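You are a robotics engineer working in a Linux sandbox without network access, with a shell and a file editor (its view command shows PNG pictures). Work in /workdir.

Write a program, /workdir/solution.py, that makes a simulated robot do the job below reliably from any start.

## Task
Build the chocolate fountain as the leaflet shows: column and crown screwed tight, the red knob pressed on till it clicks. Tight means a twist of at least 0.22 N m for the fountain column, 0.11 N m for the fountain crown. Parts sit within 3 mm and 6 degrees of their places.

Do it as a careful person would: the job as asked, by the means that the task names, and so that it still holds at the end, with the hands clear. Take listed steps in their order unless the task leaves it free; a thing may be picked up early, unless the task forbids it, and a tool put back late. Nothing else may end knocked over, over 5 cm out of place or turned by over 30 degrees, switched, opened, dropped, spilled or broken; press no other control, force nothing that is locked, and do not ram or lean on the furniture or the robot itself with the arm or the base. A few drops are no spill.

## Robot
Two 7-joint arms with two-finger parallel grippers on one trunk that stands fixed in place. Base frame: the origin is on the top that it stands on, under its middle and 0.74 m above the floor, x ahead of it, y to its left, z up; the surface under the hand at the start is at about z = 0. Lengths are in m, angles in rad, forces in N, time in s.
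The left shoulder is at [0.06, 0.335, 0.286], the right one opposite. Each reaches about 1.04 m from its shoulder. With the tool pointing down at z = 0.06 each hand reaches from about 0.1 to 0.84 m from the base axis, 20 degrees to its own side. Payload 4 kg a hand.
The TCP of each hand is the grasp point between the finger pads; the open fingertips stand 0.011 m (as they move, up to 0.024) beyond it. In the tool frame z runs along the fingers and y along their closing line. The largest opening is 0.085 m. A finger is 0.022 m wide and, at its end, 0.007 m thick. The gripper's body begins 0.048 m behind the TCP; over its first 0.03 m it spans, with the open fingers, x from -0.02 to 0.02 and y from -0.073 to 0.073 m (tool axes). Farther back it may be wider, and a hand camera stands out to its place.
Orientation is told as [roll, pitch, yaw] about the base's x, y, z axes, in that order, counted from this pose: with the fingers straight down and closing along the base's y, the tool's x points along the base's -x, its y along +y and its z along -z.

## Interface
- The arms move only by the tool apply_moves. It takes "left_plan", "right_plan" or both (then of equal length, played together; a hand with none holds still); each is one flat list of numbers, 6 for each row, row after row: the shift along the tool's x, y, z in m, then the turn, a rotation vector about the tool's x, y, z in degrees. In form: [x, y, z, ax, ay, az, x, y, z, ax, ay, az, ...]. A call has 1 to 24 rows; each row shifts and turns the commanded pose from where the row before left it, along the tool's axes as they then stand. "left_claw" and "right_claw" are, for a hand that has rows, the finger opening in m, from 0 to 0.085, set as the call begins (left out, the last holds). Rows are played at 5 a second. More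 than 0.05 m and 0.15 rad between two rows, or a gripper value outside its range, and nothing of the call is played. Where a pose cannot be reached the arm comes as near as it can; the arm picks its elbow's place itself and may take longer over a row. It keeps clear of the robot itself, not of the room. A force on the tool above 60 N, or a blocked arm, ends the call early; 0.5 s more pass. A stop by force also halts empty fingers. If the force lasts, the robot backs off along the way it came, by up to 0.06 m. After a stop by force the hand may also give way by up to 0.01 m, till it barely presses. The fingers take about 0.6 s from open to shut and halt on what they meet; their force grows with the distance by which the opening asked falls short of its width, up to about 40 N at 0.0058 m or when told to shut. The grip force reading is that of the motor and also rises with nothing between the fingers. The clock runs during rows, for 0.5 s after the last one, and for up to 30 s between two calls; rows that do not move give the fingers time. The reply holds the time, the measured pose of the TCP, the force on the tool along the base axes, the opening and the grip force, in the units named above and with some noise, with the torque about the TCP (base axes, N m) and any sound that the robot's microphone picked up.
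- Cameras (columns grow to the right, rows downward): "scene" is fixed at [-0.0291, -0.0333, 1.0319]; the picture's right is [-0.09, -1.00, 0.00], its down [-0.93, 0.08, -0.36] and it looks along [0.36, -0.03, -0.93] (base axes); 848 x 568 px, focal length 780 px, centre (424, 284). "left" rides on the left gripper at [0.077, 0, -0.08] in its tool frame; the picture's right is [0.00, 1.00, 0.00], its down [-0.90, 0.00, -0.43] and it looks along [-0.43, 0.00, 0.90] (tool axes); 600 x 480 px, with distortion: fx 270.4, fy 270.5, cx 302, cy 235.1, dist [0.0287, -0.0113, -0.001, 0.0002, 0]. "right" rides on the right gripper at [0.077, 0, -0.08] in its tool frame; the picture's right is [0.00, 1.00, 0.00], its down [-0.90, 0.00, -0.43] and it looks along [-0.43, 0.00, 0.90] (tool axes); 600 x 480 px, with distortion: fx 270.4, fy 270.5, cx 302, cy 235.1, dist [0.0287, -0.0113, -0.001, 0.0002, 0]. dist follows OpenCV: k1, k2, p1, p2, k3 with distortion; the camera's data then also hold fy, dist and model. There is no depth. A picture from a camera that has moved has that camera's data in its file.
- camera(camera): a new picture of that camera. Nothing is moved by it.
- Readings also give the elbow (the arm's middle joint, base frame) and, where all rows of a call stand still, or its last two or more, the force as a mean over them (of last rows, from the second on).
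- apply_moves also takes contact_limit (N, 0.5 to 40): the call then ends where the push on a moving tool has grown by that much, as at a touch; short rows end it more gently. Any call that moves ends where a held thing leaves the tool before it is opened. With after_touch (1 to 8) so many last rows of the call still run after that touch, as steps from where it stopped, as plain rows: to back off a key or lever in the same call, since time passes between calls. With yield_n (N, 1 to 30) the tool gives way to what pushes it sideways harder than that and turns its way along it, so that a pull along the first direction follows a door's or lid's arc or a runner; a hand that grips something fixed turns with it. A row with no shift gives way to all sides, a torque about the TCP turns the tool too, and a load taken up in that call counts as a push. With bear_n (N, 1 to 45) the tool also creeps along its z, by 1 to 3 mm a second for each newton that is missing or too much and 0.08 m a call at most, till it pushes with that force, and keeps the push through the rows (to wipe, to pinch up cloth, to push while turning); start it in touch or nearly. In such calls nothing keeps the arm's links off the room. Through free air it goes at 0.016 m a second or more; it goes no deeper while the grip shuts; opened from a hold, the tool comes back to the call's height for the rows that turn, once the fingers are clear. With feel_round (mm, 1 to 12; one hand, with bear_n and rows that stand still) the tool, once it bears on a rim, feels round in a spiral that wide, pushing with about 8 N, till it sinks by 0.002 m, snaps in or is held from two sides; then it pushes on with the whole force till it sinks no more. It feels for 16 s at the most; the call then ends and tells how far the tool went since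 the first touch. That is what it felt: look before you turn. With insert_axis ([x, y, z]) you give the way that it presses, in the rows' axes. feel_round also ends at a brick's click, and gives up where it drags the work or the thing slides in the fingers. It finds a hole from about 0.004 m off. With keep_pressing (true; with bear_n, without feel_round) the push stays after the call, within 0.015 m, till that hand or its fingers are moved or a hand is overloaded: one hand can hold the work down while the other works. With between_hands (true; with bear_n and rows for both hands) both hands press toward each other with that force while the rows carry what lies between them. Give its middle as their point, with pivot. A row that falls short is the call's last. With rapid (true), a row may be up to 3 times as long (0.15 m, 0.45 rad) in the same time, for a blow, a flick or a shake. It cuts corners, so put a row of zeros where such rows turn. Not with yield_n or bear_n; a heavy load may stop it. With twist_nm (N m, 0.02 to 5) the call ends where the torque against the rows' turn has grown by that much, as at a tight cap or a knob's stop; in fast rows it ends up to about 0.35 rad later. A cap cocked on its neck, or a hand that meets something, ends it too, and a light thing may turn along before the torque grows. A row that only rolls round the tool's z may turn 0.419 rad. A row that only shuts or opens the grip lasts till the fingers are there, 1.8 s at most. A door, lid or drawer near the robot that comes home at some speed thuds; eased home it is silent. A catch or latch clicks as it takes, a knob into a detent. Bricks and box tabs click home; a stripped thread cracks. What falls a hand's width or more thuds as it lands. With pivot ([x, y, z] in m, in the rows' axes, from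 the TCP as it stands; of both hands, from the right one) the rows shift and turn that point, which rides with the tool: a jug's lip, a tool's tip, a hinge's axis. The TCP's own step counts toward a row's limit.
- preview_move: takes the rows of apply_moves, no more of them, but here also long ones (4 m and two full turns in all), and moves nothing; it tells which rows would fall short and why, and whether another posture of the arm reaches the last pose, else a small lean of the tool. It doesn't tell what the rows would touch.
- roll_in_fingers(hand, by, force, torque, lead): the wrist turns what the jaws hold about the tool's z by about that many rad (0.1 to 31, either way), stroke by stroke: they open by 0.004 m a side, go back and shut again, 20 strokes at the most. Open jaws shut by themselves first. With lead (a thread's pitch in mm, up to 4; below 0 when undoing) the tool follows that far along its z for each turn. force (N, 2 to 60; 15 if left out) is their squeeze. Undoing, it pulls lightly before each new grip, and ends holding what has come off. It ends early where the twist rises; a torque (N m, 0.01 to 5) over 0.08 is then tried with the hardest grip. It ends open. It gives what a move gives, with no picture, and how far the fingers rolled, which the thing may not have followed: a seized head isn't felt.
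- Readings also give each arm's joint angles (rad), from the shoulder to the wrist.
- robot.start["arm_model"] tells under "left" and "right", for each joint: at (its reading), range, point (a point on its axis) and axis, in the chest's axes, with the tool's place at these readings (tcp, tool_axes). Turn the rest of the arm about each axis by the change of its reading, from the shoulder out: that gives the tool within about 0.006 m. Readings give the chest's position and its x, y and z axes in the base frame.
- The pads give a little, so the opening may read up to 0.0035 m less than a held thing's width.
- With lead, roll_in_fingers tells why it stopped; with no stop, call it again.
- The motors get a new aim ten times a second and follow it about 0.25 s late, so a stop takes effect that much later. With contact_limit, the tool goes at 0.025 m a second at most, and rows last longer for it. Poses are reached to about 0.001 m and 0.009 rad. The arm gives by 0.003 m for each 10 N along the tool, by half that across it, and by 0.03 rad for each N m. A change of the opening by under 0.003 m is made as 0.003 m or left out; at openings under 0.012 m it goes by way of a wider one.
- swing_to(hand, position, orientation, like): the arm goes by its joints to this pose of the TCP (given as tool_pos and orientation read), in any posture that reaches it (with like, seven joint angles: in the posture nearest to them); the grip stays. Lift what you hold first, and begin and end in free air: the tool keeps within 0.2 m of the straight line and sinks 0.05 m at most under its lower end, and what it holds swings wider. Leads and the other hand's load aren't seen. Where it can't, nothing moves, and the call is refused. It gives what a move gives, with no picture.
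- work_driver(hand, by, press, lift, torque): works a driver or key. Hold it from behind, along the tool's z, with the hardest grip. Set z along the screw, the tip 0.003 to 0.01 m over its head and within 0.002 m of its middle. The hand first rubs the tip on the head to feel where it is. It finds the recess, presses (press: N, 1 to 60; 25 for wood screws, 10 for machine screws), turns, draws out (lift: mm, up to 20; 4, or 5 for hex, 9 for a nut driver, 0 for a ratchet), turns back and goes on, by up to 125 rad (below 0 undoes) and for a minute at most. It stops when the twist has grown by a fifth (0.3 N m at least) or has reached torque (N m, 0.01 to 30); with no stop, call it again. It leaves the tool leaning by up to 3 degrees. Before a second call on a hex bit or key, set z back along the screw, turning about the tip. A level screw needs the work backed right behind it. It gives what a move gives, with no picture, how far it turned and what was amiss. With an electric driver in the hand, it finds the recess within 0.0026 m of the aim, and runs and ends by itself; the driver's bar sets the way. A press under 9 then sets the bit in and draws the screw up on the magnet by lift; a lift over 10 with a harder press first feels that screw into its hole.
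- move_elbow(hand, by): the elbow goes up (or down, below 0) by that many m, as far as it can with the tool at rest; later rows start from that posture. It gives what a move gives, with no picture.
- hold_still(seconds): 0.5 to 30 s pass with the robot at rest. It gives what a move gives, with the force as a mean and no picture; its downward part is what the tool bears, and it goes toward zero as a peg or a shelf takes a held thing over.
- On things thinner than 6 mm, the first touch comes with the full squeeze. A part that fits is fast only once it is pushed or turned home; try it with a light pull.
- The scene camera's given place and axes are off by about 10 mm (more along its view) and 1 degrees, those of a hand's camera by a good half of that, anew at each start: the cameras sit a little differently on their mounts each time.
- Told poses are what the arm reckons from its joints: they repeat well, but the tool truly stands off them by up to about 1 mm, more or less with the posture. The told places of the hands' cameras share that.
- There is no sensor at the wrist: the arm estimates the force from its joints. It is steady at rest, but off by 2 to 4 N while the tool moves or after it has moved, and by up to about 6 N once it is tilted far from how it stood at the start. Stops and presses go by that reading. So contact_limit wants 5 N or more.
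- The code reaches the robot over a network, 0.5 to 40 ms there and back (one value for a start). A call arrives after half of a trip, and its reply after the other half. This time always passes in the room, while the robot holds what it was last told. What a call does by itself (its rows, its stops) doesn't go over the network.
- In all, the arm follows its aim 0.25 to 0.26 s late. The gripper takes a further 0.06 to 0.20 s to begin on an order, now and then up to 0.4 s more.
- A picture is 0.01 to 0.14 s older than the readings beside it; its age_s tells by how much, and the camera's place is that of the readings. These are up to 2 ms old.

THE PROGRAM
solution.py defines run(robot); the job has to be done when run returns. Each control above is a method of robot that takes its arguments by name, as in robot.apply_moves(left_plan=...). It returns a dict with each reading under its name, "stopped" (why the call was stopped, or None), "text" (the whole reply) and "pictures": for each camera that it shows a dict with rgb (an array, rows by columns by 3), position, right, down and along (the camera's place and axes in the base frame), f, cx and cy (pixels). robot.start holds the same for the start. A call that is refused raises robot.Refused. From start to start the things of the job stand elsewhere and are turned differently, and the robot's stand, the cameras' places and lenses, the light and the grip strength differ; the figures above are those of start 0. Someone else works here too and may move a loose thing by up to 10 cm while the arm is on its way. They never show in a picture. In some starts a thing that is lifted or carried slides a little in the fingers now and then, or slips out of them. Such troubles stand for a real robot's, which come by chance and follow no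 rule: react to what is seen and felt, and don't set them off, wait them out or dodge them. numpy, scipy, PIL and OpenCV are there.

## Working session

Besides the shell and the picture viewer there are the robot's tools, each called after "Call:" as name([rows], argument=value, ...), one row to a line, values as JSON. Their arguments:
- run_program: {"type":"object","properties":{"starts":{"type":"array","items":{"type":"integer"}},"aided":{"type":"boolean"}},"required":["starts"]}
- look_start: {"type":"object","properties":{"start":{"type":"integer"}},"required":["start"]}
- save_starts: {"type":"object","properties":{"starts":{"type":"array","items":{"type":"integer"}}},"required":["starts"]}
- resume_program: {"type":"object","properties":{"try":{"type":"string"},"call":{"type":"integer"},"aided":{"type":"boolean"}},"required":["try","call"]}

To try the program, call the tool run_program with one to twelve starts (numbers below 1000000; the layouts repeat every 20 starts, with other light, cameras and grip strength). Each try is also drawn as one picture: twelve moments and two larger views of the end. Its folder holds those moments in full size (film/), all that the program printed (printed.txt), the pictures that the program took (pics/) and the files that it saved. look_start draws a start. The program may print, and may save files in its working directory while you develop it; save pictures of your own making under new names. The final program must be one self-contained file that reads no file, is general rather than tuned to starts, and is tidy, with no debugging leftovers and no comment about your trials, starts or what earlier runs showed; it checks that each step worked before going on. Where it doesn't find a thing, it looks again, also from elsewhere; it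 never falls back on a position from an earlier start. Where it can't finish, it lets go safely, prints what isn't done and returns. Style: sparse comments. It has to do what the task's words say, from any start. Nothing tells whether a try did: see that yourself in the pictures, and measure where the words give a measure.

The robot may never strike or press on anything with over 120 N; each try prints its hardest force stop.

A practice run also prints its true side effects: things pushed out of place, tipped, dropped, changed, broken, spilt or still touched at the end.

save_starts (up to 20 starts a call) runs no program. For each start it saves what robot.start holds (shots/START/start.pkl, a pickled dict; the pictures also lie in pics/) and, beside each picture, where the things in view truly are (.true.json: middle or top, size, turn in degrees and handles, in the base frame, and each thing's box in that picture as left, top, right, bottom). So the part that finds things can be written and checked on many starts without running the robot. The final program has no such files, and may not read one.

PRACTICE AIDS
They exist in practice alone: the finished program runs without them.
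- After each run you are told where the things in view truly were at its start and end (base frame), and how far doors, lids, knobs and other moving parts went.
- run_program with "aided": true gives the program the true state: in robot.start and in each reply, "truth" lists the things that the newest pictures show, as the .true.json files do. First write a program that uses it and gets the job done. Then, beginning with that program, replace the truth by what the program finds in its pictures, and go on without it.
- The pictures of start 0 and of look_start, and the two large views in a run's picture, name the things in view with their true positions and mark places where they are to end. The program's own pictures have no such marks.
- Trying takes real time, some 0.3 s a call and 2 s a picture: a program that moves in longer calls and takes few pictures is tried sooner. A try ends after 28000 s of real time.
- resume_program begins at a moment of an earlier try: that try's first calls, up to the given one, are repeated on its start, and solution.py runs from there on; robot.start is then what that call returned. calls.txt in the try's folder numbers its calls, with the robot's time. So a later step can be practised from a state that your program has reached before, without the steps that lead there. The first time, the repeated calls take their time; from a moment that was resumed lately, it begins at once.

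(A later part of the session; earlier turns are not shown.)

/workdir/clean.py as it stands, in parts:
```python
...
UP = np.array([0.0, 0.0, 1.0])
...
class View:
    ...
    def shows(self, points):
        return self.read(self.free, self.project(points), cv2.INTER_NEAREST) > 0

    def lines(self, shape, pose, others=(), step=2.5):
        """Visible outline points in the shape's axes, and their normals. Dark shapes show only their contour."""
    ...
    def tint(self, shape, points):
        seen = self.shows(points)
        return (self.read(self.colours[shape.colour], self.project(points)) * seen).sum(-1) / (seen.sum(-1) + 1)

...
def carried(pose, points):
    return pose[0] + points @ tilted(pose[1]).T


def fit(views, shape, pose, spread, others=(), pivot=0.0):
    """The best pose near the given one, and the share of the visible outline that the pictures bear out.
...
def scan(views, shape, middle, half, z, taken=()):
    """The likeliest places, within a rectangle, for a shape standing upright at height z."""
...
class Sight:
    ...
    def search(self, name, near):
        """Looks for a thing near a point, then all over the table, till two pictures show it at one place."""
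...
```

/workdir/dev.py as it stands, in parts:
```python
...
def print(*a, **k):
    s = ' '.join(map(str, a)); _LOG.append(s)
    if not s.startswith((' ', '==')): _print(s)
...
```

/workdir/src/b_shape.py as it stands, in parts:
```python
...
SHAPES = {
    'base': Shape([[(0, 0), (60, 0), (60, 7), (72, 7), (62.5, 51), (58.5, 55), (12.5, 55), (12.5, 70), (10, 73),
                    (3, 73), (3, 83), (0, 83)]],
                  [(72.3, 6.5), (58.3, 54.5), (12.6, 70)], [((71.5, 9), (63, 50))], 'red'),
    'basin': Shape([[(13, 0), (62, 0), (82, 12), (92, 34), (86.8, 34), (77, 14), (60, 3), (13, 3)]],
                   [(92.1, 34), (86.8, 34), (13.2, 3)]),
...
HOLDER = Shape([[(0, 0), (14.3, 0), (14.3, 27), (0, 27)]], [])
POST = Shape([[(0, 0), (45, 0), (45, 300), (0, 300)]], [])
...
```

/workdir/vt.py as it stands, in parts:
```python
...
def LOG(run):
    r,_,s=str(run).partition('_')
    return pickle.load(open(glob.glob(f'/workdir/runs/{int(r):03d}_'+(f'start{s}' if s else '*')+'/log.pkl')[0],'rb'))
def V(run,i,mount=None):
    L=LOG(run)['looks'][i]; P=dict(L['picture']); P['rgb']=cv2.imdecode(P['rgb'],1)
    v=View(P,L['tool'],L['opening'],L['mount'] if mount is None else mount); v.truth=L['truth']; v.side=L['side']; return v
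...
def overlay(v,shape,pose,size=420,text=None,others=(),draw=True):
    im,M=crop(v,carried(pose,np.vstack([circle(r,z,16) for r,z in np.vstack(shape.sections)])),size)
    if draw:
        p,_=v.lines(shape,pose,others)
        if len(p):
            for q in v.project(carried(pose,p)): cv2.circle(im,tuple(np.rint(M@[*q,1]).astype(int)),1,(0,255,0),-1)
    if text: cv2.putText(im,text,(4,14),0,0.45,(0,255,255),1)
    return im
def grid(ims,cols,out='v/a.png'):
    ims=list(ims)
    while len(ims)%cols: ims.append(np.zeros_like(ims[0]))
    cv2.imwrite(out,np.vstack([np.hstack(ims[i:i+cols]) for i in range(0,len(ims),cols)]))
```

Call:
run_program(starts=[8,27,35,22,43,47,50,51], aided=true)

```text
start 8: the program ran to its end; ended at 716 s after 383 calls; force stops 0; side effects: none; picture: runs/032_start8/film.png
truly, at the start (base frame, m): fountain base middle [0.298, -0.098, 0.042], turned -105.0 degrees; fountain basin middle [0.345, 0.218, 0.021], turned -94.0 degrees; fountain auger middle [0.265, 0.073, 0.097], turned -94.0 degrees; large fountain tier middle [0.356, -0.433, 0.02], turned -93.0 degrees; middle fountain tier middle [0.233, -0.301, 0.02], turned -93.0 degrees; small fountain tier middle [0.21, -0.445, 0.02], turned -93.0 degrees; fountain column middle [0.375, 0.066, 0.079], turned -94.0 degrees; fountain crown middle [0.204, 0.267, 0.019], turned -94.0 degrees; auger knob middle [0.198, 0.167, 0.016], turned -94.0 degrees; basin tray middle [0.302, 0.176, 0.017], turned -94.0 degrees; leaflet middle [0.592, -0.109, 0.133], turned -92.0 degrees; tier tray middle [0.299, -0.375, 0.006], turned -93.0 degrees; checked tea towel middle [0.608, -0.597, 0.023], its own corners [[0.498, -0.538, 0.001], [0.564, -0.687, 0.001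], [0.655, -0.733, 0.019], [0.614, -0.437, 0.001]], 23% lying open
truly, at the end (base frame, m): fountain base middle [0.298, -0.098, 0.042], turned -105.0 degrees; fountain basin middle [0.298, -0.098, 0.072], turned -143.0 degrees; fountain auger middle [0.298, -0.098, 0.163], turned -138.0 degrees; large fountain tier middle [0.298, -0.098, 0.096], turned 35.0 degrees; middle fountain tier middle [0.298, -0.098, 0.131], turned -109.0 degrees; small fountain tier middle [0.298, -0.098, 0.166], turned -37.0 degrees; fountain column middle [0.298, -0.098, 0.133], turned -147.0 degrees; fountain crown middle [0.298, -0.098, 0.213], turned -79.0 degrees; auger knob middle [0.298, -0.098, 0.255], turned -33.0 degrees
While trying to put on the large tier: the large tier slipped from the fingers.
While trying to put on the large tier: the right arm has no clear way.
While trying to put on the large tier: the right arm has no clear way.
The fountain is built.
calls 383 looks 76 cpu 56

start 27: the program ran to its end; ended at 794 s after 477 calls; force stops 0; side effects: none; picture: runs/032_start27/film.png
truly, at the start (base frame, m): fountain base middle [0.301, -0.031, 0.042], turned -89.0 degrees; fountain basin middle [0.365, 0.31, 0.021], turned -90.0 degrees; fountain auger middle [0.295, 0.16, 0.097], turned -90.0 degrees; large fountain tier middle [0.379, -0.33, 0.02], turned -85.0 degrees; middle fountain tier middle [0.239, -0.215, 0.02], turned -85.0 degrees; small fountain tier middle [0.236, -0.361, 0.02], turned -85.0 degrees; fountain column middle [0.405, 0.16, 0.079], turned -90.0 degrees; fountain crown middle [0.222, 0.35, 0.019], turned -90.0 degrees; auger knob middle [0.222, 0.25, 0.016], turned -90.0 degrees; leaflet middle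 [0.6, 0.007, 0.133], turned -90.0 degrees; tier tray middle [0.315, -0.28, 0.006], turned -85.0 degrees; basin tray middle [0.325, 0.265, 0.017], turned -90.0 degrees
truly, at the end (base frame, m): fountain base middle [0.304, -0.029, 0.042], turned -93.0 degrees; fountain basin middle [0.303, -0.029, 0.072], turned -154.0 degrees; fountain auger middle [0.304, -0.03, 0.163], turned -177.0 degrees; large fountain tier middle [0.304, -0.029, 0.096], turned -99.0 degrees; middle fountain tier middle [0.305, -0.029, 0.131], turned -116.0 degrees; small fountain tier middle [0.304, -0.029, 0.166], turned -87.0 degrees; fountain column middle [0.304, -0.029, 0.133], turned 108.0 degrees; fountain crown middle [0.304, -0.029, 0.213], turned -62.0 degrees; auger knob middle [0.304, -0.03, 0.255], turned -30.0 degrees
While trying to put on the auger: there is no way to take the auger.
REFUSED swing_to it found no way there; nothing moved {'hand': 'right', 'position': [0.1188062846450823, -0.32006397908303386, 0.2999197318446891], 'like': [0.14139728004788696, -0.6503823785260532, -1.145994998433813e-17, 2.256789643085849, -7.892491619329687e-05, 1.5352155424889669, -0.1410639837331697], 'orientation': [-9.928298237427136e-05, -3.195168549074978e-06, -3.140881990174793]}
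While trying to put on the auger: a move was refused: it found no way there; nothing moved.
While trying to put on the middle tier: the middle tier did not go down to its seat.
The fountain is built.
calls 476 looks 85 cpu 60

start 35: the program ran to its end; ended at 690 s after 399 calls; force stops 0; side effects: none; picture: runs/032_start35/film.png
truly, at the start (base frame, m): fountain base middle [0.343, 0.031, 0.042], turned -90.0 degrees; fountain basin middle [0.365, 0.36, 0.021], turned -90.0 degrees; fountain auger middle [0.295, 0.21, 0.097], turned -90.0 degrees; large fountain tier middle [0.38, -0.277, 0.02], turned -94.0 degrees; middle fountain tier middle [0.258, -0.145, 0.02], turned -94.0 degrees; small fountain tier middle [0.234, -0.288, 0.02], turned -94.0 degrees; fountain column middle [0.405, 0.21, 0.079], turned -90.0 degrees; fountain crown middle [0.222, 0.4, 0.019], turned -90.0 degrees; auger knob middle [0.222, 0.3, 0.016], turned -90.0 degrees; leaflet middle [0.59, 0.045, 0.133], turned -90.0 degrees; tier tray middle [0.324, -0.219, 0.006], turned -94.0 degrees; basin tray middle [0.325, 0.315, 0.017], turned -90.0 degrees
truly, at the end (base frame, m): fountain base middle [0.343, 0.031, 0.042], turned -90.0 degrees; fountain basin middle [0.343, 0.032, 0.072], turned 168.0 degrees; fountain auger middle [0.343, 0.032, 0.163], turned -135.0 degrees; large fountain tier middle [0.344, 0.031, 0.096], turned -87.0 degrees; middle fountain tier middle [0.344, 0.031, 0.131], turned -124.0 degrees; small fountain tier middle [0.343, 0.031, 0.166], turned -93.0 degrees; fountain column middle [0.343, 0.031, 0.133], turned -170.0 degrees; fountain crown middle [0.343, 0.031, 0.213], turned -75.0 degrees; auger knob middle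 [0.343, 0.032, 0.255], turned -81.0 degrees
While trying to put on the column: the column slipped from the fingers.
While trying to put on the small tier: the small tier has been moved.
The fountain is built.
calls 399 looks 79 cpu 62

start 22: the program ran to its end; ended at 716 s after 395 calls; force stops 0; side effects: none; picture: runs/032_start22/film.png
truly, at the start (base frame, m): fountain base middle [0.314, -0.008, 0.042], turned -112.0 degrees; fountain basin middle [0.365, 0.31, 0.021], turned -90.0 degrees; fountain auger middle [0.295, 0.16, 0.097], turned -90.0 degrees; large fountain tier middle [0.375, -0.326, 0.02], turned -79.0 degrees; middle fountain tier middle [0.224, -0.226, 0.02], turned -79.0 degrees; small fountain tier middle [0.236, -0.372, 0.02], turned -79.0 degrees; fountain column middle [0.405, 0.16, 0.079], turned -90.0 degrees; fountain crown middle [0.222, 0.35, 0.019], turned -90.0 degrees; auger knob middle [0.222, 0.25, 0.016], turned -90.0 degrees; leaflet middle [0.59, -0.005, 0.133], turned -90.0 degrees; basin tray middle [0.325, 0.265, 0.017], turned -90.0 degrees; tier tray middle [0.306, -0.282, 0.006], turned -79.0 degrees
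truly, at the end (base frame, m): fountain base middle [0.314, -0.007, 0.042], turned -112.0 degrees; fountain basin middle [0.315, -0.007, 0.072], turned 102.0 degrees; fountain auger middle [0.314, -0.007, 0.163], turned -105.0 degrees; large fountain tier middle [0.314, -0.008, 0.096], turned -96.0 degrees; middle fountain tier middle [0.314, -0.008, 0.131], turned -127.0 degrees; small fountain tier middle [0.314, -0.007, 0.166], turned -52.0 degrees; fountain column middle [0.314, -0.007, 0.133], turned -173.0 degrees; fountain crown middle [0.314, -0.007, 0.213], turned -59.0 degrees; auger knob middle [0.314, -0.007, 0.255], turned 0.0 degrees
While trying to put on the large tier: the large tier slipped from the fingers.
The fountain is built.
calls 395 looks 76 cpu 56

start 43: the program ran to its end; ended at 643 s after 364 calls; force stops 0; side effects: none; picture: runs/032_start43/film.png
truly, at the start (base frame, m): fountain base middle [0.347, 0.018, 0.042], turned -94.0 degrees; fountain basin middle [0.356, 0.362, 0.021], turned -89.0 degrees; fountain auger middle [0.287, 0.211, 0.097], turned -89.0 degrees; large fountain tier middle [0.344, -0.301, 0.02], turned -98.0 degrees; middle fountain tier middle [0.232, -0.159, 0.02], turned -98.0 degrees; small fountain tier middle [0.198, -0.301, 0.02], turned -98.0 degrees; fountain column middle [0.397, 0.212, 0.079], turned -89.0 degrees; fountain crown middle [0.212, 0.4, 0.019], turned -89.0 degrees; auger knob middle [0.213, 0.3, 0.016], turned -89.0 degrees; leaflet middle [0.588, 0.028, 0.133], turned -90.0 degrees; tier tray middle [0.292, -0.238, 0.006], turned -98.0 degrees; basin tray middle [0.316, 0.316, 0.017], turned -89.0 degrees
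truly, at the end (base frame, m): fountain base middle [0.347, 0.018, 0.042], turned -94.0 degrees; fountain basin middle [0.347, 0.019, 0.072], turned 152.0 degrees; fountain auger middle [0.347, 0.018, 0.163], turned -119.0 degrees; large fountain tier middle [0.347, 0.018, 0.096], turned -98.0 degrees; middle fountain tier middle [0.347, 0.018, 0.131], turned -143.0 degrees; small fountain tier middle [0.346, 0.018, 0.166], turned -83.0 degrees; fountain column middle [0.347, 0.018, 0.133], turned -157.0 degrees; fountain crown middle [0.347, 0.018, 0.213], turned -75.0 degrees; auger knob middle [0.347, 0.018, 0.255], turned -74.0 degrees
The fountain is built.
calls 364 looks 71 cpu 54

start 47: the program ran to its end; ended at 867 s after 494 calls; force stops 0; side effects: none; picture: runs/032_start47/film.png
truly, at the start (base frame, m): fountain base middle [0.301, -0.031, 0.042], turned -89.0 degrees; fountain basin middle [0.365, 0.31, 0.021], turned -90.0 degrees; fountain auger middle [0.295, 0.16, 0.097], turned -90.0 degrees; large fountain tier middle [0.379, -0.33, 0.02], turned -85.0 degrees; middle fountain tier middle [0.239, -0.215, 0.02], turned -85.0 degrees; small fountain tier middle [0.236, -0.361, 0.02], turned -85.0 degrees; fountain column middle [0.405, 0.16, 0.079], turned -90.0 degrees; fountain crown middle [0.222, 0.35, 0.019], turned -90.0 degrees; auger knob middle [0.222, 0.25, 0.016], turned -90.0 degrees; leaflet middle [0.6, 0.007, 0.133], turned -90.0 degrees; basin tray middle [0.325, 0.265, 0.017], turned -90.0 degrees; tier tray middle [0.315, -0.28, 0.006], turned -85.0 degrees
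truly, at the end (base frame, m): fountain base middle [0.299, -0.027, 0.042], turned -117.0 degrees; fountain basin middle [0.299, -0.027, 0.072], turned -174.0 degrees; fountain auger middle [0.3, -0.027, 0.163], turned -120.0 degrees; large fountain tier middle [0.298, -0.027, 0.096], turned -101.0 degrees; middle fountain tier middle [0.298, -0.027, 0.131], turned -117.0 degrees; small fountain tier middle [0.299, -0.027, 0.166], turned -57.0 degrees; fountain column middle [0.299, -0.027, 0.133], turned 131.0 degrees; fountain crown middle [0.299, -0.027, 0.213], turned -56.0 degrees; auger knob middle [0.3, -0.027, 0.255], turned -16.0 degrees
While trying to screw the column tight: the column is not tight yet.
While trying to screw the column tight: the column is not tight yet.
The fountain is built.
calls 494 looks 75 cpu 54

start 50: the program ran to its end; ended at 684 s after 381 calls; force stops 0; side effects: none; picture: runs/032_start50/film.png
truly, at the start (base frame, m): fountain base middle [0.396, -0.126, 0.042], turned -92.0 degrees; fountain basin middle [0.402, 0.165, 0.021], turned -91.0 degrees; fountain auger middle [0.33, 0.016, 0.097], turned -91.0 degrees; large fountain tier middle [0.433, -0.468, 0.02], turned -89.0 degrees; middle fountain tier middle [0.302, -0.344, 0.02], turned -89.0 degrees; small fountain tier middle [0.288, -0.489, 0.02], turned -89.0 degrees; fountain column middle [0.44, 0.014, 0.079], turned -91.0 degrees; fountain crown middle [0.259, 0.207, 0.019], turned -91.0 degrees; auger knob middle [0.258, 0.107, 0.016], turned -91.0 degrees; tier tray middle [0.372, -0.413, 0.006], turned -89.0 degrees; basin tray middle [0.361, 0.121, 0.017], turned -91.0 degrees; leaflet middle [0.649, -0.149, 0.133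], turned -90.0 degrees
truly, at the end (base frame, m): fountain base middle [0.396, -0.126, 0.042], turned -92.0 degrees; fountain basin middle [0.397, -0.126, 0.072], turned 59.0 degrees; fountain auger middle [0.396, -0.126, 0.163], turned -121.0 degrees; large fountain tier middle [0.396, -0.127, 0.096], turned 120.0 degrees; middle fountain tier middle [0.397, -0.127, 0.131], turned -105.0 degrees; small fountain tier middle [0.397, -0.127, 0.166], turned -60.0 degrees; fountain column middle [0.396, -0.126, 0.133], turned 172.0 degrees; fountain crown middle [0.396, -0.126, 0.213], turned -135.0 degrees; auger knob middle [0.396, -0.126, 0.255], turned -136.0 degrees
While trying to put on the basin: the basin has been moved.
The fountain is built.
calls 381 looks 73 cpu 57

start 51: the program ran to its end; ended at 646 s after 362 calls; force stops 0; side effects: none; picture: runs/032_start51/film.png
truly, at the start (base frame, m): fountain base middle [0.363, -0.007, 0.042], turned -98.0 degrees; fountain basin middle [0.365, 0.31, 0.021], turned -90.0 degrees; fountain auger middle [0.295, 0.16, 0.097], turned -90.0 degrees; large fountain tier middle [0.357, -0.342, 0.02], turned -91.0 degrees; middle fountain tier middle [0.229, -0.214, 0.02], turned -91.0 degrees; small fountain tier middle [0.211, -0.359, 0.02], turned -91.0 degrees; fountain column middle [0.405, 0.16, 0.079], turned -90.0 degrees; fountain crown middle [0.222, 0.35, 0.019], turned -90.0 degrees; auger knob middle [0.222, 0.25, 0.016], turned -90.0 degrees; leaflet middle [0.59, -0.005, 0.133], turned -90.0 degrees; tier tray middle [0.298, -0.286, 0.006], turned -91.0 degrees; basin tray middle [0.325, 0.265, 0.017], turned -90.0 degrees
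truly, at the end (base frame, m): fountain base middle [0.363, -0.007, 0.042], turned -98.0 degrees; fountain basin middle [0.363, -0.007, 0.072], turned 90.0 degrees; fountain auger middle [0.364, -0.007, 0.163], turned -164.0 degrees; large fountain tier middle [0.363, -0.008, 0.096], turned -91.0 degrees; middle fountain tier middle [0.363, -0.007, 0.131], turned -132.0 degrees; small fountain tier middle [0.364, -0.007, 0.166], turned -62.0 degrees; fountain column middle [0.363, -0.007, 0.133], turned -173.0 degrees; fountain crown middle [0.363, -0.007, 0.213], turned -65.0 degrees; auger knob middle [0.364, -0.007, 0.255], turned 0.0 degrees
The fountain is built.
calls 362 looks 71 cpu 55
```

```bash
cd /workdir; python3 summ.py 32
```

```text
## 032_start8 ['The fountain is built.', 'calls 383 looks 76 cpu 56']
    174   #164 347s l swing<swing<travel p[0.3986 0.0337 0.314 ] o[-
    175 While trying to put on the large tier: the large tier slipped from the fingers.
    196 While trying to put on the large tier: the right arm has no clear way.
    198 While trying to put on the large tier: the right arm has no clear way.
    [-105 -138] 12.5 [-105 -146] 0.47 [-105 -146] heard: thud, thud@swing 0.2 S S [-105 -146 -78] 12.4 [-105 -147 -76] 0.53 [-105 -147 -79] [-105 -147 -79] heard: snap@press 33.3 | inserts 7
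## 032_start22 ['The fountain is built.', 'calls 395 looks 76 cpu 56']
    187   #173 344s l go<rise<pick p[ 0.3775 -0.317   0.2134] o[-0.3
    188 While trying to put on the large tier: the large tier slipped from the fingers.
    [-112 -163] 12.5 [-112 -170] 0.45 [-112 -170] S S [-112 -170 -56] 12.4 [-112 -172 -57] 0.43 [-112 -173 -59] [-112 -173 -59] heard: snap@press 31.6 | inserts 7
## 032_start27 ['The fountain is built.', 'calls 476 looks 85 cpu 60']
    168 While trying to put on the auger: there is no way to take the auger.
    175 REFUSED swing_to it found no way there; nothing moved {'hand': 'right', 'position': [0.1188062846450823, -0.32006397908303386, 0.2999197318446891], 'l
    176 While trying to put on the auger: a move was refused: it found no way there; nothing moved.
    362 While trying to put on the middle tier: the middle tier did not go down to its seat.
    [-89 120] 12.5 [-90 116] 0.12 [-91 112] [-91 112] 0.21 [-95 107] [-95 107] 0.42 [-96 107] S S S [-93 110 -60] 12.4 [-93 108 -59] 0.42 [-93 108 -62] [-93 108 -62] heard: snap@press 19.4 | inserts 15
## 032_start35 ['The fountain is built.', 'calls 399 looks 79 cpu 62']
    91   #82 167s l go<pick<put_on p[0.405  0.2102 0.1847] o[  -0.1
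    92 While trying to put on the column: the column slipped from the fingers.
    289 While trying to put on the small tier: the small tier has been moved.
    S S [-90 -163] 12.5 [-90 -170] 0.71 [-90 -170] [-90 -170 -75] 12.4 [-90 -170 -72] 0.34 [-90 -170 -75] [-90 -170 -75] heard: snap@press 31.3 | inserts 7
## 032_start43 ['The fountain is built.', 'calls 364 looks 71 cpu 54']
    [-94 -149] 12.7 [-94 -157] 0.40 [-94 -157] [-94 -157 -75] 12.4 [-94 -157 -71] 0.49 [-94 -157 -75] [-94 -157 -75] heard: snap@press 32.5 | inserts 7
## 032_start47 ['The fountain is built.', 'calls 494 looks 75 cpu 54']
    186 While trying to screw the column tight: the column is not tight yet.
    250 While trying to screw the column tight: the column is not tight yet.
    [-89 165] 14.9 [-110 137] -0.07 [-114 -174] [-114 -174] 0.01 [-114 -180] [-114 -180] 0.00 [-114 174] [-114 174] 0.04 [-114 168] [-114 168] 0.6 [-114 138] -0.01 [-115 -172] [-115 -172] -0.04 [-115 -178] [-115 -178] 0.03 [-115 176] [-115 176] 0.02 [-115 170] [-115 170] 0.5 [-117 131] 0.40 [-117 131] [-117 131 -60] 12.2 [-117 131 -52] 0.49 [-117 131 -56] [-117 131 -56] heard: snap@press 20.3 | inserts 7
## 032_start50 ['The fountain is built.', 'calls 381 looks 73 cpu 57']
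    53 While trying to put on the basin: the basin has been moved.
    [-92 180] 12.7 [-92 172] 0.47 [-92 172] [-92 172 -135] 12.4 [-92 172 -132] 0.35 [-92 172 -135] [-92 172 -135] heard: snap@press 20.0 | inserts 7
## 032_start51 ['The fountain is built.', 'calls 362 looks 71 cpu 55']
    [-98 -165] 12.5 [-98 -172] 0.44 [-98 -172] [-98 -172 -65] 12.4 [-98 -172 -62] 0.47 [-98 -173 -65] [-98 -173 -65] heard: snap@press 19.7 | inserts 7
```

```bash
cd /workdir; grep -n "auger" runs/032_start27/log.txt | head -14 | cut -c1-170; echo; sed -n '312,375p' runs/032_start27/log.txt | grep -v "in_hand<insert.*\(xxx\)" | sed -e 's/ q\[[^]]*\]//; s/>> .*/STOP/' | cut -c1-150 | awk '!(/in_hand/ && (c++%2))'
```

```text
38:     det vall survey<run auger: 0.81 [ 0.0822 -0.3594  0.0068] ax[0. 0.] err [-212.8 -519.4   -0.2] tilt 0
168:== put_on auger cpu 39
169:While trying to put on the auger: there is no way to take the auger.
170:== put_on auger cpu 40
175:     det v[26] search<put_on auger: 0.54 [ 0.1027 -0.3215  0.0067] ax[0. 0.] err [-192.3 -481.5   -0.3] tilt 0
177:While trying to put on the auger: a move was refused: it found no way there; nothing moved.
178:== put_on auger cpu 40
182:     det v[27] search<put_on auger: 0.64 [0.2948 0.1605 0.0071] ax[ 0. -0.] err [-0.2  0.5  0.1] tilt 0
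184:     det v[28] search<put_on auger: 0.81 [0.2966 0.1597 0.0071] ax[-0.  0.] err [ 1.6 -0.3  0.1] tilt 0
188:     fit v[29] locate<check_on auger: 0.81 [0.2955 0.161  0.0071] ax[-0.     0.001] err [0.5 1.1 0.1] tilt 0
190:     fit v[30] locate<pick auger: 0.78 [0.2956 0.1615 0.0071] ax[-0.001  0.001] err [0.5 1.5 0.1] tilt 0
193:     fit v[31] locate<pick auger: 0.65 [0.2952 0.1607 0.0072] ax[ 0. -0.] err [0.3 0.7 0.2] tilt 0
199:     fit v[32] in_hand<put_on auger: 0.84 [ 0.2217 -0.0313  0.2267] ax[ 0.003 -0.003] err [ 0.9 -0.5 -0.3] tilt 0
200:     fit v[32] in_hand<put_on auger: 0.85 [ 0.222  -0.0312  0.2279] ax[ 0.007 -0.003] err [ 1.6 -0.5  0.9] tilt 0

     fit v[50] in_hand<insert middle tier: 0.78 [ 0.2998 -0.0306  0.1173] ax[ 0.018 -0.01 ] err [-0.9  0.2  0.3] tilt 5
     fit v[50] seat<insert stack5: 0.71 [ 0.3005 -0.0309  0.0004] ax[0.002 0.   ] err [-0.4  0.1 -0.1] tilt 0
     fit v[50] seat<insert column: 0.71 [ 0.3009 -0.0304  0.0584] ax[ 0.    -0.003] err [-0.1  0.4 -0.1] tilt 0
  #285 515s r go<settle<line_up p[ 0.3034 -0.0373  0.1611] o[  7.9  55.6 -52.4] F[2.4, -0.6, -7.1] w0.0473 
  #286 516s r go<settle<line_up p[ 0.3034 -0.0373  0.1633] o[  8.8  56.  -50.8] F[2.6, -3.3, -7.8] w0.0473 
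  #287 516s r go<settle<line_up p[ 0.3035 -0.0368  0.1636] o[  8.7  56.  -50.8] F[2.6, -3.9, -7.5] w0.0473 
  #288 518s r lower<insert<put_on p[ 0.3038 -0.0373  0.164 ] o[  8.4  56.  -51.1] F[1.9, -5.3, -2.5] w0.0473 STOP
     fit v[51] in_hand<insert middle tier: 0.69 [ 0.3002 -0.0301  0.1238] ax[0.005 0.005] err [-1.7 -0.   0.8] tilt 5
     fit v[51] seat<insert stack5: 0.59 [ 0.3005 -0.0305  0.0003] ax[0.002 0.002] err [-0.4 -0.4 -0.2] tilt 0
     fit v[51] seat<insert column: 0.68 [ 0.3007 -0.0297  0.0581] ax[ 0.002 -0.002] err [-0.2  0.1 -0.4] tilt 0
  #291 520s r go<settle<line_up p[ 0.3039 -0.0348  0.1676] o[  8.2  55.9 -51.2] F[-0.9, -3.1, -5.2] w0.0473 
  #292 520s r go<settle<line_up p[ 0.3039 -0.0365  0.168 ] o[  9.2  56.1 -50.2] F[-3.3, -2.0, -7.2] w0.0473 
  #293 521s r go<settle<line_up p[ 0.3049 -0.0366  0.1692] o[  9.   56.1 -50.2] F[-4.0, -2.8, -6.8] w0.0473 
  #294 522s r go<settle<line_up p[ 0.3054 -0.0365  0.1696] o[  8.8  56.2 -50.3] F[-4.2, -3.3, -6.9] w0.0473 
  #295 523s r lower<insert<put_on p[ 0.3045 -0.0376  0.169 ] o[  8.9  56.1 -50.1] F[0.7, -2.3, -1.9] w0.0473 STOP
     fit v[52] in_hand<insert middle tier: 0.62 [ 0.3014 -0.0305  0.1282] ax[-0.003 -0.007] err [-0.7  0.4  1.2] tilt 5
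     fit v[52] seat<insert stack5: 0.56 [ 0.3013 -0.0312  0.    ] ax[0.003 0.001] err [-0.6 -0.1 -0.5] tilt 0
     fit v[52] seat<insert column: 0.65 [ 0.3015 -0.0303  0.0581] ax[ 0.002 -0.003] err [-0.3  0.5 -0.4] tilt 0
  #298 525s r go<settle<line_up p[ 0.3045 -0.0377  0.1739] o[  9.4  56.1 -49.8] F[3.7, 0.4, -0.5] w0.0473 
  #299 525s r go<settle<line_up p[ 0.3045 -0.0377  0.1741] o[  8.4  55.9 -50.7] F[5.1, 1.0, -0.4] w0.0473 
  #300 526s r go<settle<line_up p[ 0.3045 -0.038   0.1742] o[  8.5  55.8 -50.7] F[6.6, 3.6, -0.9] w0.0473 
  #301 527s r go<settle<line_up p[ 0.3045 -0.0381  0.1743] o[  8.6  55.8 -50.7] F[7.9, 4.7, -1.3] w0.0473 
  #302 528s r lower<insert<put_on p[ 0.3045 -0.0379  0.1682] o[  9.2  55.9 -50.3] F[3.0, 1.2, 0.1] w0.0473 STOP
  #303 529s r lower<insert<put_on p[ 0.3043 -0.0382  0.1647] o[  9.4  56.  -50.3] F[2.9, 1.6, 0.7] w0.0473 STOP
  #304 530s r lower<insert<put_on p[ 0.3043 -0.0383  0.1637] o[  9.9  56.1 -50.1] F[2.7, 1.6, 1.1] w0.0473 STOP
     fit v[53] in_hand<insert middle tier: 0.63 [ 0.3011 -0.0314  0.1241] ax[ 0.002 -0.008] err [-1.9 -0.5  1.1] tilt 5
     fit v[53] seat<insert stack5: 0.61 [ 0.3012 -0.0315  0.0004] ax[0.003 0.001] err [-0.7 -0.4 -0.1] tilt 0
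     fit v[53] seat<insert column: 0.69 [ 0.3015 -0.0307  0.0582] ax[ 0.001 -0.003] err [-0.4  0.1 -0.3] tilt 0
  #307 532s r go<settle<line_up p[ 0.3042 -0.0392  0.1683] o[  8.8  56.1 -50.5] F[1.6, 6.7, -3.5] w0.0473 
  #308 533s r go<settle<line_up p[ 0.3044 -0.0397  0.1689] o[  8.8  55.7 -50.4] F[-1.1, 6.4, -4.4] w0.0473 
  #309 534s r go<settle<line_up p[ 0.3053 -0.0399  0.1693] o[  8.3  55.9 -50.6] F[-2.7, 5.8, -5.5] w0.0473 
  #310 535s r go<settle<line_up p[ 0.306  -0.0403  0.1697] o[  8.3  55.7 -51.2] F[-4.4, 7.2, -4.2] w0.0473 
  #311 536s r lower<insert<put_on p[ 0.3051 -0.0383  0.1685] o[  8.4  55.9 -50.9] F[1.7, 3.9, -0.8] w0.0473 STOP
  #312 537s r lower<insert<put_on p[ 0.305  -0.0383  0.1687] o[  8.6  55.8 -50.7] F[1.6, 2.8, 0.1] w0.0473 STOP
     fit v[54] in_hand<insert middle tier: 0.62 [ 0.3014 -0.0314  0.1287] ax[ 0.012 -0.004] err [-1.4 -0.5  1.7] tilt 5
     fit v[54] seat<insert stack5: 0.57 [ 0.3016 -0.0312 -0.0001] ax[0.003 0.001] err [-0.3 -0.2 -0.6] tilt 0
     fit v[54] seat<insert column: 0.61 [ 0.302  -0.0305  0.058 ] ax[ 0.001 -0.003] err [ 0.1  0.3 -0.5] tilt 0
  #315 539s r go<settle<line_up p[ 0.3047 -0.0373  0.1723] o[  8.5  55.1 -51. ] F[1.4, -0.6, -5.5] w0.0473 
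  #316 540s r go<settle<line_up p[ 0.3045 -0.036   0.1729] o[  8.9  55.1 -50.4] F[2.2, -3.4, -7.6] w0.0473 
  #317 540s r go<settle<line_up p[ 0.3048 -0.0348  0.1741] o[  9.7  54.9 -50.1] F[4.4, -3.8, -4.5] w0.0473 
  #318 541s r go<settle<line_up p[ 0.3048 -0.0346  0.1749] o[  9.8  54.9 -50. ] F[5.1, -3.7, -4.5] w0.0473 
  #319 542s r lower<insert<put_on p[ 0.3062 -0.0359  0.1748] o[  9.9  54.9 -50.2] F[3.7, 0.3, 0.2] w0.0473 STOP
     fit v[55] in_hand<insert middle tier: 0.59 [ 0.304  -0.0289  0.1346] ax[-0.024 -0.006] err [-1.4  0.   1.6] tilt 6
     fit v[55] seat<insert stack5: 0.60 [ 0.3032 -0.0295 -0.0003] ax[0.003 0.   ] err [-0.7 -0.5 -0.8] tilt 0
     fit v[55] seat<insert column: 0.64 [ 0.3035 -0.0296  0.0585] ax[0.003 0.001] err [-0.3 -0.5  0. ] tilt 0
While trying to put on the middle tier: the middle tier did not go down to its seat.
  #322 544s r go<rise<back_off p[ 0.3046 -0.036   0.3147] o[ 10.   54.8 -49.9] F[1.5, 1.6, -1.0] w0.0473 
== put_on middle tier cpu 50
  #323 546s r swing<swing<travel p[ 0.3938 -0.1933  0.317 ] o[  8.1  55.6 -51.3] F[1.4, 1.6, 0.5] w0.0473 dq 0.02 
     fit v[56] in_hand<put_on middle tier: 0.78 [ 0.3929 -0.1862  0.2757] ax[-0.076 -0.001] err [-0.3 -0.2 -0.3] tilt 5
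     fit v[56] locate<put_on stack5: 0.75 [ 0.303  -0.0301  0.0001] ax[0.004 0.   ] err [-0.9 -1.  -0.4] tilt 0
     fit v[56] seat<put_on stack5: 0.76 [ 0.3033 -0.03   -0.    ] ax[0.001 0.001] err [-0.7 -1.  -0.5] tilt 0
     fit v[56] seat<put_on column: 0.73 [ 0.3037 -0.0297  0.0581] ax[0. 0.] err [-0.3 -0.7 -0.4] tilt 0
  #326 550s r go<settle<line_up p[ 0.3083 -0.0362  0.3136] o[  0.1  58.1 -58.3] F[2.0, 0.6, -0.1] w0.0473 
  #327 554s r lower<put_on<run p[ 0.3081 -0.0356  0.2345] o[  0.1  58.2 -58.4] F[1.6, 1.2, 0.5] w0.0473 
     fit v[57] in_hand<put_on middle tier: 0.86 [ 0.3043 -0.029   0.1938] ax[0.    0.005] err [ 0.3  0.1 -0.2] tilt 0
```

```bash
cd /workdir; sed -n '283,312p' runs/032_start27/log.txt | sed -e 's/ q\[[^]]*\]//; s/>> .*/STOP/' | cut -c1-150; cat > t12.py <<'E'
from vt import *
run=sys.argv[1]; name=sys.argv[2]
L=LOG(run)
f=[f for f in L['fits'] if f['kind']=='det' and len(f['views'])>2 and f['name']==name][0]
views=[V(run,i,m) for i,m in zip(f['views'],f['mount'])]
oth=[(SHAPES.get(m,POST if abs(p[0][0]-.06)<.01 else HOLDER),p) for m,p in f['others']]; sh=SHAPES[name]; half,z,doubt=f['extra']; ims=[]
for foot in scan(views,sh,f['start'],half,z,oth):
    near=[v for v in views if v.shows(foot+sh.inside).mean()>0.6]
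    pose,score=fit(near,sh,(foot,UP),(0.0025,0.0005,0.002),oth)
    print(foot,[views.index(v) for v in near],'%.2f'%score,[len(v.lines(sh,pose,oth)[0]) for v in near],[round(float(v.tint(sh,carried(pose,sh.inside))),2) for v in near],[round(fit([v],sh,pose,(.002,.001,.002),oth)[1],2) for v in near])
    ims+= [overlay(v,sh,pose,240,'%d'%views.index(v),oth) for v in near[:3]]
grid(ims[:6],6)
E
python3 t12.py 32_27 auger
```

```text
     fit v[47] in_hand<put_on middle tier: 0.69 [ 0.3012 -0.0303  0.1525] ax[-0.003  0.001] err [ 0.2 -0.2 -0.5] tilt 0
     fit v[47] in_hand<put_on middle tier: 0.69 [ 0.3011 -0.0302  0.1523] ax[-0.002  0.001] err [ 0.1 -0.2 -0.7] tilt 0
     fit v[47] seat<put_on stack5: 0.54 [ 0.3002 -0.03   -0.001 ] ax[ 0.002 -0.   ] err [-0.7 -0.1 -1.5] tilt 0
     fit v[47] seat<put_on column: 0.67 [ 0.3007 -0.0303  0.058 ] ax[ 0.001 -0.   ] err [-0.2 -0.3 -0.5] tilt 0
  #262 494s r lower<insert<put_on p[ 0.3051 -0.0393  0.1624] o[  0.8  65.  -59.4] F[3.8, 3.4, 0.8] w0.0473 
  #263 496s r lower<insert<put_on p[ 0.3054 -0.0394  0.1549] o[  0.6  65.  -59.6] F[1.9, 1.4, 1.5] w0.0473 STOP
  #264 497s r lower<insert<put_on p[ 0.3054 -0.0395  0.1549] o[  0.6  65.  -59.5] F[2.2, 1.3, 1.6] w0.0473 STOP
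     fit v[48] in_hand<insert middle tier: 0.61 [ 0.3007 -0.0307  0.1148] ax[-0.001 -0.008] err [-0.3  0.2 -0.2] tilt 0
     fit v[48] in_hand<insert middle tier: 0.67 [ 0.2961 -0.0279  0.1168] ax[ 0.141 -0.092] err [-2.7  1.6  1.6] tilt 0
     fit v[48] seat<insert stack5: 0.68 [ 0.3006 -0.0309  0.0002] ax[0.002 0.002] err [-0.3 -0.8 -0.3] tilt 0
     fit v[48] seat<insert column: 0.66 [ 0.3012 -0.0305  0.0584] ax[-0.001 -0.001] err [ 0.2 -0.5 -0.1] tilt 0
  #267 499s r go<settle<line_up p[ 0.3035 -0.0373  0.1591] o[  7.5  56.1 -53.5] F[0.5, 3.0, -7.5] w0.0473 
  #268 500s r go<settle<line_up p[ 0.3033 -0.0376  0.1627] o[  7.9  56.1 -53.1] F[-1.7, 4.3, -4.2] w0.0473 
  #269 500s r go<settle<line_up p[ 0.3034 -0.0377  0.1628] o[  7.9  56.2 -52.9] F[-4.2, 5.5, -3.5] w0.0473 
  #270 501s r go<settle<line_up p[ 0.3034 -0.0378  0.1627] o[  8.   56.5 -52.7] F[-4.9, 6.7, -0.2] w0.0473 
  #271 502s r lower<insert<put_on p[ 0.3036 -0.0379  0.16  ] o[  8.   56.8 -52.5] F[2.0, 1.4, 0.3] w0.0473 STOP
  #272 504s r lower<insert<put_on p[ 0.3037 -0.0378  0.158 ] o[  7.9  56.9 -52.6] F[2.2, 2.0, 1.2] w0.0473 STOP
  #273 505s r lower<insert<put_on p[ 0.3037 -0.038   0.158 ] o[  7.8  56.9 -52.6] F[1.4, 1.7, 1.5] w0.0473 STOP
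     fit v[49] in_hand<insert middle tier: 0.74 [ 0.2998 -0.0303  0.1178] ax[ 0.012 -0.011] err [-2.   0.5  0.8] tilt 5
     fit v[49] in_hand<insert middle tier: 0.74 [ 0.2992 -0.0307  0.1179] ax[0.032 0.002] err [-2.3  0.3  0.9] tilt 5
     fit v[49] seat<insert stack5: 0.70 [ 0.3003 -0.0304  0.0002] ax[0.002 0.   ] err [-0.6 -0.4 -0.3] tilt 0
     fit v[49] seat<insert column: 0.71 [ 0.3007 -0.03    0.0583] ax[ 0.    -0.003] err [-0.3 -0.2 -0.2] tilt 0
  #276 507s r go<settle<line_up p[ 0.3037 -0.0378  0.1619] o[  7.7  56.1 -52.7] F[0.0, 4.4, -4.3] w0.0473 
  #277 508s r go<settle<line_up p[ 0.3038 -0.0382  0.1622] o[  7.8  56.2 -52.4] F[-2.6, 6.7, -5.3] w0.0473 
  #278 508s r go<settle<line_up p[ 0.3041 -0.0381  0.1635] o[  7.6  56.3 -52.5] F[-4.0, 6.3, -5.5] w0.0473 
  #279 509s r go<settle<line_up p[ 0.3043 -0.0386  0.1637] o[  7.5  56.5 -52.5] F[-4.5, 7.2, -3.6] w0.0473 
  #280 510s r lower<insert<put_on p[ 0.3037 -0.0382  0.1624] o[  7.9  56.8 -52. ] F[1.2, 1.4, 0.6] w0.0473 STOP
  #281 512s r lower<insert<put_on p[ 0.3035 -0.0381  0.1579] o[  7.7  57.2 -52.1] F[1.5, 1.3, 1.6] w0.0473 STOP
  #282 513s r lower<insert<put_on p[ 0.3035 -0.0379  0.158 ] o[  7.8  56.9 -51.9] F[1.3, 1.5, 1.5] w0.0473 STOP
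     fit v[50] in_hand<insert middle tier: 0.78 [ 0.2998 -0.0306  0.1173] ax[ 0.018 -0.01 ] err [-0.9  0.2  0.3] tilt 5
[0.297 0.16  0.007] [2, 4, 5, 7, 8] 0.50 [43, 92, 42, 52, 62] [0.92, 0.89, 0.96, 0.87, 0.97] [0.66, 0.56, 0.8, 0.6, 0.71]
[0.294 0.157 0.007] [2, 4, 5, 7, 8] 0.50 [43, 92, 42, 52, 62] [0.92, 0.89, 0.96, 0.87, 0.97] [0.66, 0.56, 0.8, 0.6, 0.71]
[0.3   0.16  0.007] [2, 4, 5, 7, 8] 0.49 [43, 92, 40, 52, 62] [0.92, 0.89, 0.96, 0.87, 0.97] [0.66, 0.56, 0.8, 0.6, 0.71]
[ 0.084 -0.359  0.007] [2, 3] 0.81 [19, 24] [0.88, 0.8] [0.84, 0.81]
```

```bash
cd /workdir; python3 - <<'E'
import glob,re,numpy as np
n=0
for f in sorted(glob.glob('runs/020_*/printed.txt')+glob.glob('runs/03[12]_*/log.txt')):
    L=[l for l in open(f) if 'in_hand' in l and l.startswith('     fit')]
    for a,b in zip(L[::2],L[1::2]):
        P=[re.search(r'v\[(\d+)\] (\S+) ([\w ]+): ([-\d.]+) \[(.*?)\] ax\[(.*?)\] err \[(.*?)\] tilt (\d+)',l) for l in (a,b)]
        if not all(P): continue
        n+=1
        s=[float(p[4]) for p in P]; ax=[np.degrees(np.hypot(*np.array(p[6].split(),float))) for p in P]; e=[np.linalg.norm(np.array(p[7].split(),float)) for p in P]
        if s[1]>s[0]+0.035 and (abs(ax[0]-ax[1])>1.5 or abs(e[0]-e[1])>1): print(f.split('/')[1],'v'+P[0][1],P[0][2][-7:],P[0][3],'scores',s,'tilts %.1f %.1f true %s'%(*ax,P[0][8]),'err %.1f %.1f'%tuple(e))
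print(n)
E
sed -n '168,215p' runs/032_start8/log.txt | sed -e 's/>> .*\(heard[^]]*\).*/\1/' | cut -c1-170
```

```text
020_start14 v13 in_hand basin scores [0.36, 0.67] tilts 1.4 0.2 true 0 err 4.9 1.8
020_start17 v13 in_hand basin scores [0.32, 0.67] tilts 2.7 3.8 true 4 err 5.5 0.6
020_start7 v40 in_hand large tier scores [0.63, 0.77] tilts 0.5 1.8 true 2 err 0.5 2.7
020_start7 v70 in_hand crown scores [0.72, 0.76] tilts 1.7 2.4 true 2 err 2.2 0.6
031_start32 v68 <put_on knob scores [0.72, 0.76] tilts 0.4 1.2 true 1 err 0.8 2.3
032_start27 v48 <insert middle tier scores [0.61, 0.67] tilts 0.5 9.6 true 0 err 0.4 3.5
032_start47 v70 <put_on knob scores [0.69, 0.73] tilts 0.6 0.6 true 0 err 0.9 2.9
628
     fit v[32] locate<pick large tier: 0.84 [ 0.3564 -0.4344  0.0038] ax[-0.001 -0.   ] err [ 0.4 -1.4 -0.2] tilt 0
  #157 336s l go<pick<put_on p[ 0.3583 -0.4263  0.0435] o[ 0.4 65.  75.2] F[4.2, 0.6, 1.5] w0.0847 q[ 0.7  1.4 -0.6  1.1 -1.3  0.5  2.3] 
     fit v[33] locate<pick large tier: 0.83 [ 0.3564 -0.434   0.0041] ax[-0.001 -0.   ] err [ 0.4 -1.   0.1] tilt 0
  #160 339s l grip<pick<put_on p[ 0.3585 -0.4262  0.0438] o[ 0.3 65.1 75.2] F[4.0, 1.4, 1.8] w0.0520 q[ 0.7  1.4 -0.6  1.1 -1.3  0.5  2.3] 
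  #161 340s l go<pick<put_on p[ 0.3591 -0.4263  0.0782] o[ 0.4 65.  75.3] F[2.3, 0.5, -1.4] w0.0520 q[ 0.7  1.3 -0.6  1.2 -1.2  0.5  2.2] 
  #162 342s l go<rise<pick p[ 0.3584 -0.425   0.3134] o[ 0.3 65.1 75.3] F[2.1, 0.7, -1.2] w0.0520 q[ 0.8  0.9 -0.4  1.1 -1.   0.7  1.6] 
  #163 345s l swing<swing<travel p[ 0.3553 -0.1979  0.3608] o[-9.9 66.1 45. ] F[3.0, -1.6, -1.8] w0.0520 q[ 0.4  0.7 -0.3  1.3 -1.1  1.3  2. ] dq 0.06 
  #164 347s l swing<swing<travel p[0.3986 0.0337 0.314 ] o[-2.4 64.4 57.5] F[1.5, 0.2, 0.2] w0.0000 q[ 0.1  0.6 -0.1  1.6 -1.   1.6  2.3] dq 0.07 heard: thud, thud', 'sto
While trying to put on the large tier: the large tier slipped from the fingers.
== put_on large tier cpu 40
  #165 351s l swing<swing<travel p[ 0.315  -0.0137  0.3117] o[16.8 23.4 76.3] F[1.8, 0.0, 0.6] w0.0000 q[ 0.5  0.4 -0.2  1.5 -0.4  1.4  1.3] dq 0.02 
  #166 353s l swing<swing<travel p[0.3977 0.0148 0.2996] o[ 0.1  0.1 90.2] F[2.8, -1.3, -1.1] w0.0000 q[ 0.7  0.4 -0.   1.4  0.   1.4  0.8] dq 0.02 
     det v[34] search<put_on large tier: 0.80 [0.4067 0.0778 0.0056] ax[ 0. -0.] err [ 1.7  1.8 -5.4] tilt 0
  #169 360s l swing<swing<travel p[0.4227 0.0767 0.3003] o[  0.2   0.  179.9] F[0.4, -2.0, -1.3] w0.0000 q[ 0.6  0.3  0.   1.5 -0.   1.3 -0.6] dq 0.01 
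     det v[35] search<put_on large tier: 0.81 [0.4053 0.0759 0.0057] ax[-0. -0.] err [ 0.3 -0.1 -5.3] tilt 0
  #172 364s l swing<swing<park p[0.2496 0.3089 0.4493] o[  0.2   0.1 179.9] F[0.7, -2.3, -0.8] w0.0000 q[ 0.1 -0.3  0.   1.6 -0.   1.8 -0.1] dq 0.01 
  #173 369s r swing<swing<travel p[ 0.3989 -0.3464  0.3817] o[ 45.5   4.6 168.8] F[0.4, -0.9, -0.2] w0.0853 q[ 0.2  0.3 -0.4  1.6  0.7  1.8 -0.9] dq 0.04 
  #174 374s r swing<swing<travel p[0.3412 0.0855 0.3045] o[  0.4  65.  165.5] F[1.9, -1.7, 0.8] w0.0853 q[ 1.1  0.8 -0.8  1.6  1.4  1.9 -2.4] dq 0.07 
     fit v[36] locate<check_on large tier: 0.78 [0.4066 0.0751 0.006 ] ax[0. 0.] err [ 1.6 -0.9 -5. ] tilt 0
  #177 378s r go<pick<put_on p[0.3419 0.0927 0.0718] o[  0.4  65.1 165.4] F[0.5, -0.3, 2.6] w0.0853 q[ 1.2  1.2 -0.5  1.6  1.5  1.7 -2.8] 
     fit v[37] locate<pick large tier: 0.65 [0.4083 0.0745 0.0066] ax[-0.001  0.001] err [ 3.3 -1.5 -4.4] tilt 0
  #180 380s r go<settle<pick p[0.3457 0.0915 0.0731] o[  0.4  64.9 165.4] F[-0.3, -0.1, 1.2] w0.0853 q[ 1.2  1.2 -0.5  1.7  1.5  1.7 -2.8] 
  #181 383s r go<pick<put_on p[0.3999 0.0766 0.0468] o[  0.5  65.  165.5] F[-0.2, 0.9, 1.6] w0.0853 q[ 1.1  1.2 -0.5  1.7  1.6  1.6 -2.8] 
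     fit v[38] locate<pick large tier: 0.44 [0.4069 0.0746 0.0069] ax[-0.002  0.001] err [ 1.8 -1.4 -4.1] tilt 0
     det v[38] locate<pick large tier: 0.41 [0.4079 0.0773 0.0036] ax[-0. -0.] err [ 2.9  1.3 -7.4] tilt 0
  #184 385s r go<settle<pick p[0.3985 0.0775 0.0472] o[  0.3  65.  165.4] F[0.2, 0.3, 1.3] w0.0853 q[ 1.1  1.2 -0.5  1.7  1.6  1.6 -2.8] 
  #185 387s r grip<pick<put_on p[0.399  0.0781 0.0493] o[  0.   65.3 165.1] F[1.0, 1.6, 3.3] w0.0527 q[ 1.1  1.2 -0.5  1.7  1.6  1.6 -2.8] 
  #186 388s r go<pick<put_on p[0.3985 0.0767 0.0826] o[ -0.1  65.1 165. ] F[1.5, -0.3, -1.7] w0.0527 q[ 1.1  1.1 -0.5  1.7  1.5  1.6 -2.8] 
  #187 390s r go<rise<pick p[0.3991 0.0763 0.315 ] o[  0.   65.1 165. ] F[0.6, -0.4, 0.4] w0.0527 q[ 1.1  0.7 -0.6  1.6  1.4  1.7 -2.3] 
While trying to put on the large tier: the right arm has no clear way.
== put_on large tier cpu 43
While trying to put on the large tier: the right arm has no clear way.
== put_on large tier cpu 44
  #188 398s r swing<swing<travel p[ 0.3851 -0.1253  0.4079] o[  28.6   -8.6 -133.1] F[2.6, 1.2, -1.4] w0.0527 q[ 0.4  0.3 -0.7  1.4  0.7  1.8 -0.2] dq 0.01 
  #189 404s r swing<swing<travel p[ 0.2698 -0.1229  0.5428] o[  6.5   0.4 -35. ] F[2.5, 0.0, -1.4] w0.0527 q[-0.1 -0.  -0.7  1.1 -0.1  1.9  1.8] dq 0.14 
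  #190 407s r swing<swing<travel p[ 0.3912 -0.2626  0.3193] o[  0.1  65.1 -60.1] F[-1.8, 0.4, 1.2] w0.0527 q[-0.7  0.7 -0.5  1.5 -0.5  1.8  2.3] dq 0.03 
     fit v[39] in_hand<put_on large tier: 0.77 [ 0.3867 -0.2564  0.2808] ax[ 0.008 -0.01 ] err [-0.2 -0.6 -0.2] tilt 1
     fit v[39] in_hand<put_on large tier: 0.81 [ 0.3869 -0.2567  0.2816] ax[ 0.007 -0.008] err [ 0.  -0.9  0.6] tilt 1
     fit v[39] locate<put_on stack4: 0.77 [ 0.2984 -0.0999  0.    ] ax[-0.001  0.003] err [ 0.3 -1.8 -0.5] tilt 0
     fit v[39] seat<put_on stack4: 0.77 [ 0.2984 -0.0998  0.0002] ax[-0.     0.001] err [ 0.4 -1.8 -0.3] tilt 0
     fit v[39] seat<put_on column: 0.73 [ 0.298  -0.099   0.0582] ax[-0.  0.] err [-0.  -1.  -0.3] tilt 0
  #193 411s r go<settle<line_up p[ 0.3007 -0.1046  0.3122] o[  0.5  64.7 -59.5] F[-0.5, -2.2, -1.1] w0.0527 q[-0.5  0.5 -0.6  2.  -0.7  1.4  2.3] 
  #194 415s r lower<put_on<run p[ 0.3018 -0.1054  0.2315] o[  0.4  64.7 -59.6] F[-0.4, -1.6, 0.3] w0.0527 q[-0.4  0.7 -0.6  2.  -0.7  1.2  2.5] 
     fit v[40] in_hand<put_on large tier: 0.86 [ 0.2979 -0.0997  0.1932] ax[ 0.002 -0.006] err [-0.1 -0.8  0.2] tilt 0
     fit v[40] in_hand<put_on large tier: 0.86 [ 0.2979 -0.0997  0.1934] ax[ 0.002 -0.005] err [-0.1 -0.8  0.4] tilt 0
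     fit v[40] seat<put_on stack4: 0.50 [ 0.298  -0.0983 -0.    ] ax[-0.001 -0.   ] err [-0.1 -0.3 -0.5] tilt 0
     fit v[40] seat<put_on column: 0.57 [ 0.2979 -0.0983  0.058 ] ax[-0. -0.] err [-0.2 -0.3 -0.5] tilt 0
  #197 418s r go<settle<line_up p[ 0.3023 -0.1043  0.231 ] o[  0.5  64.7 -59.5] F[-0.9, -2.2, -0.3] w0.0527 q[-0.4  0.7 -0.6  2.  -0.7  1.2  2.5] 
```

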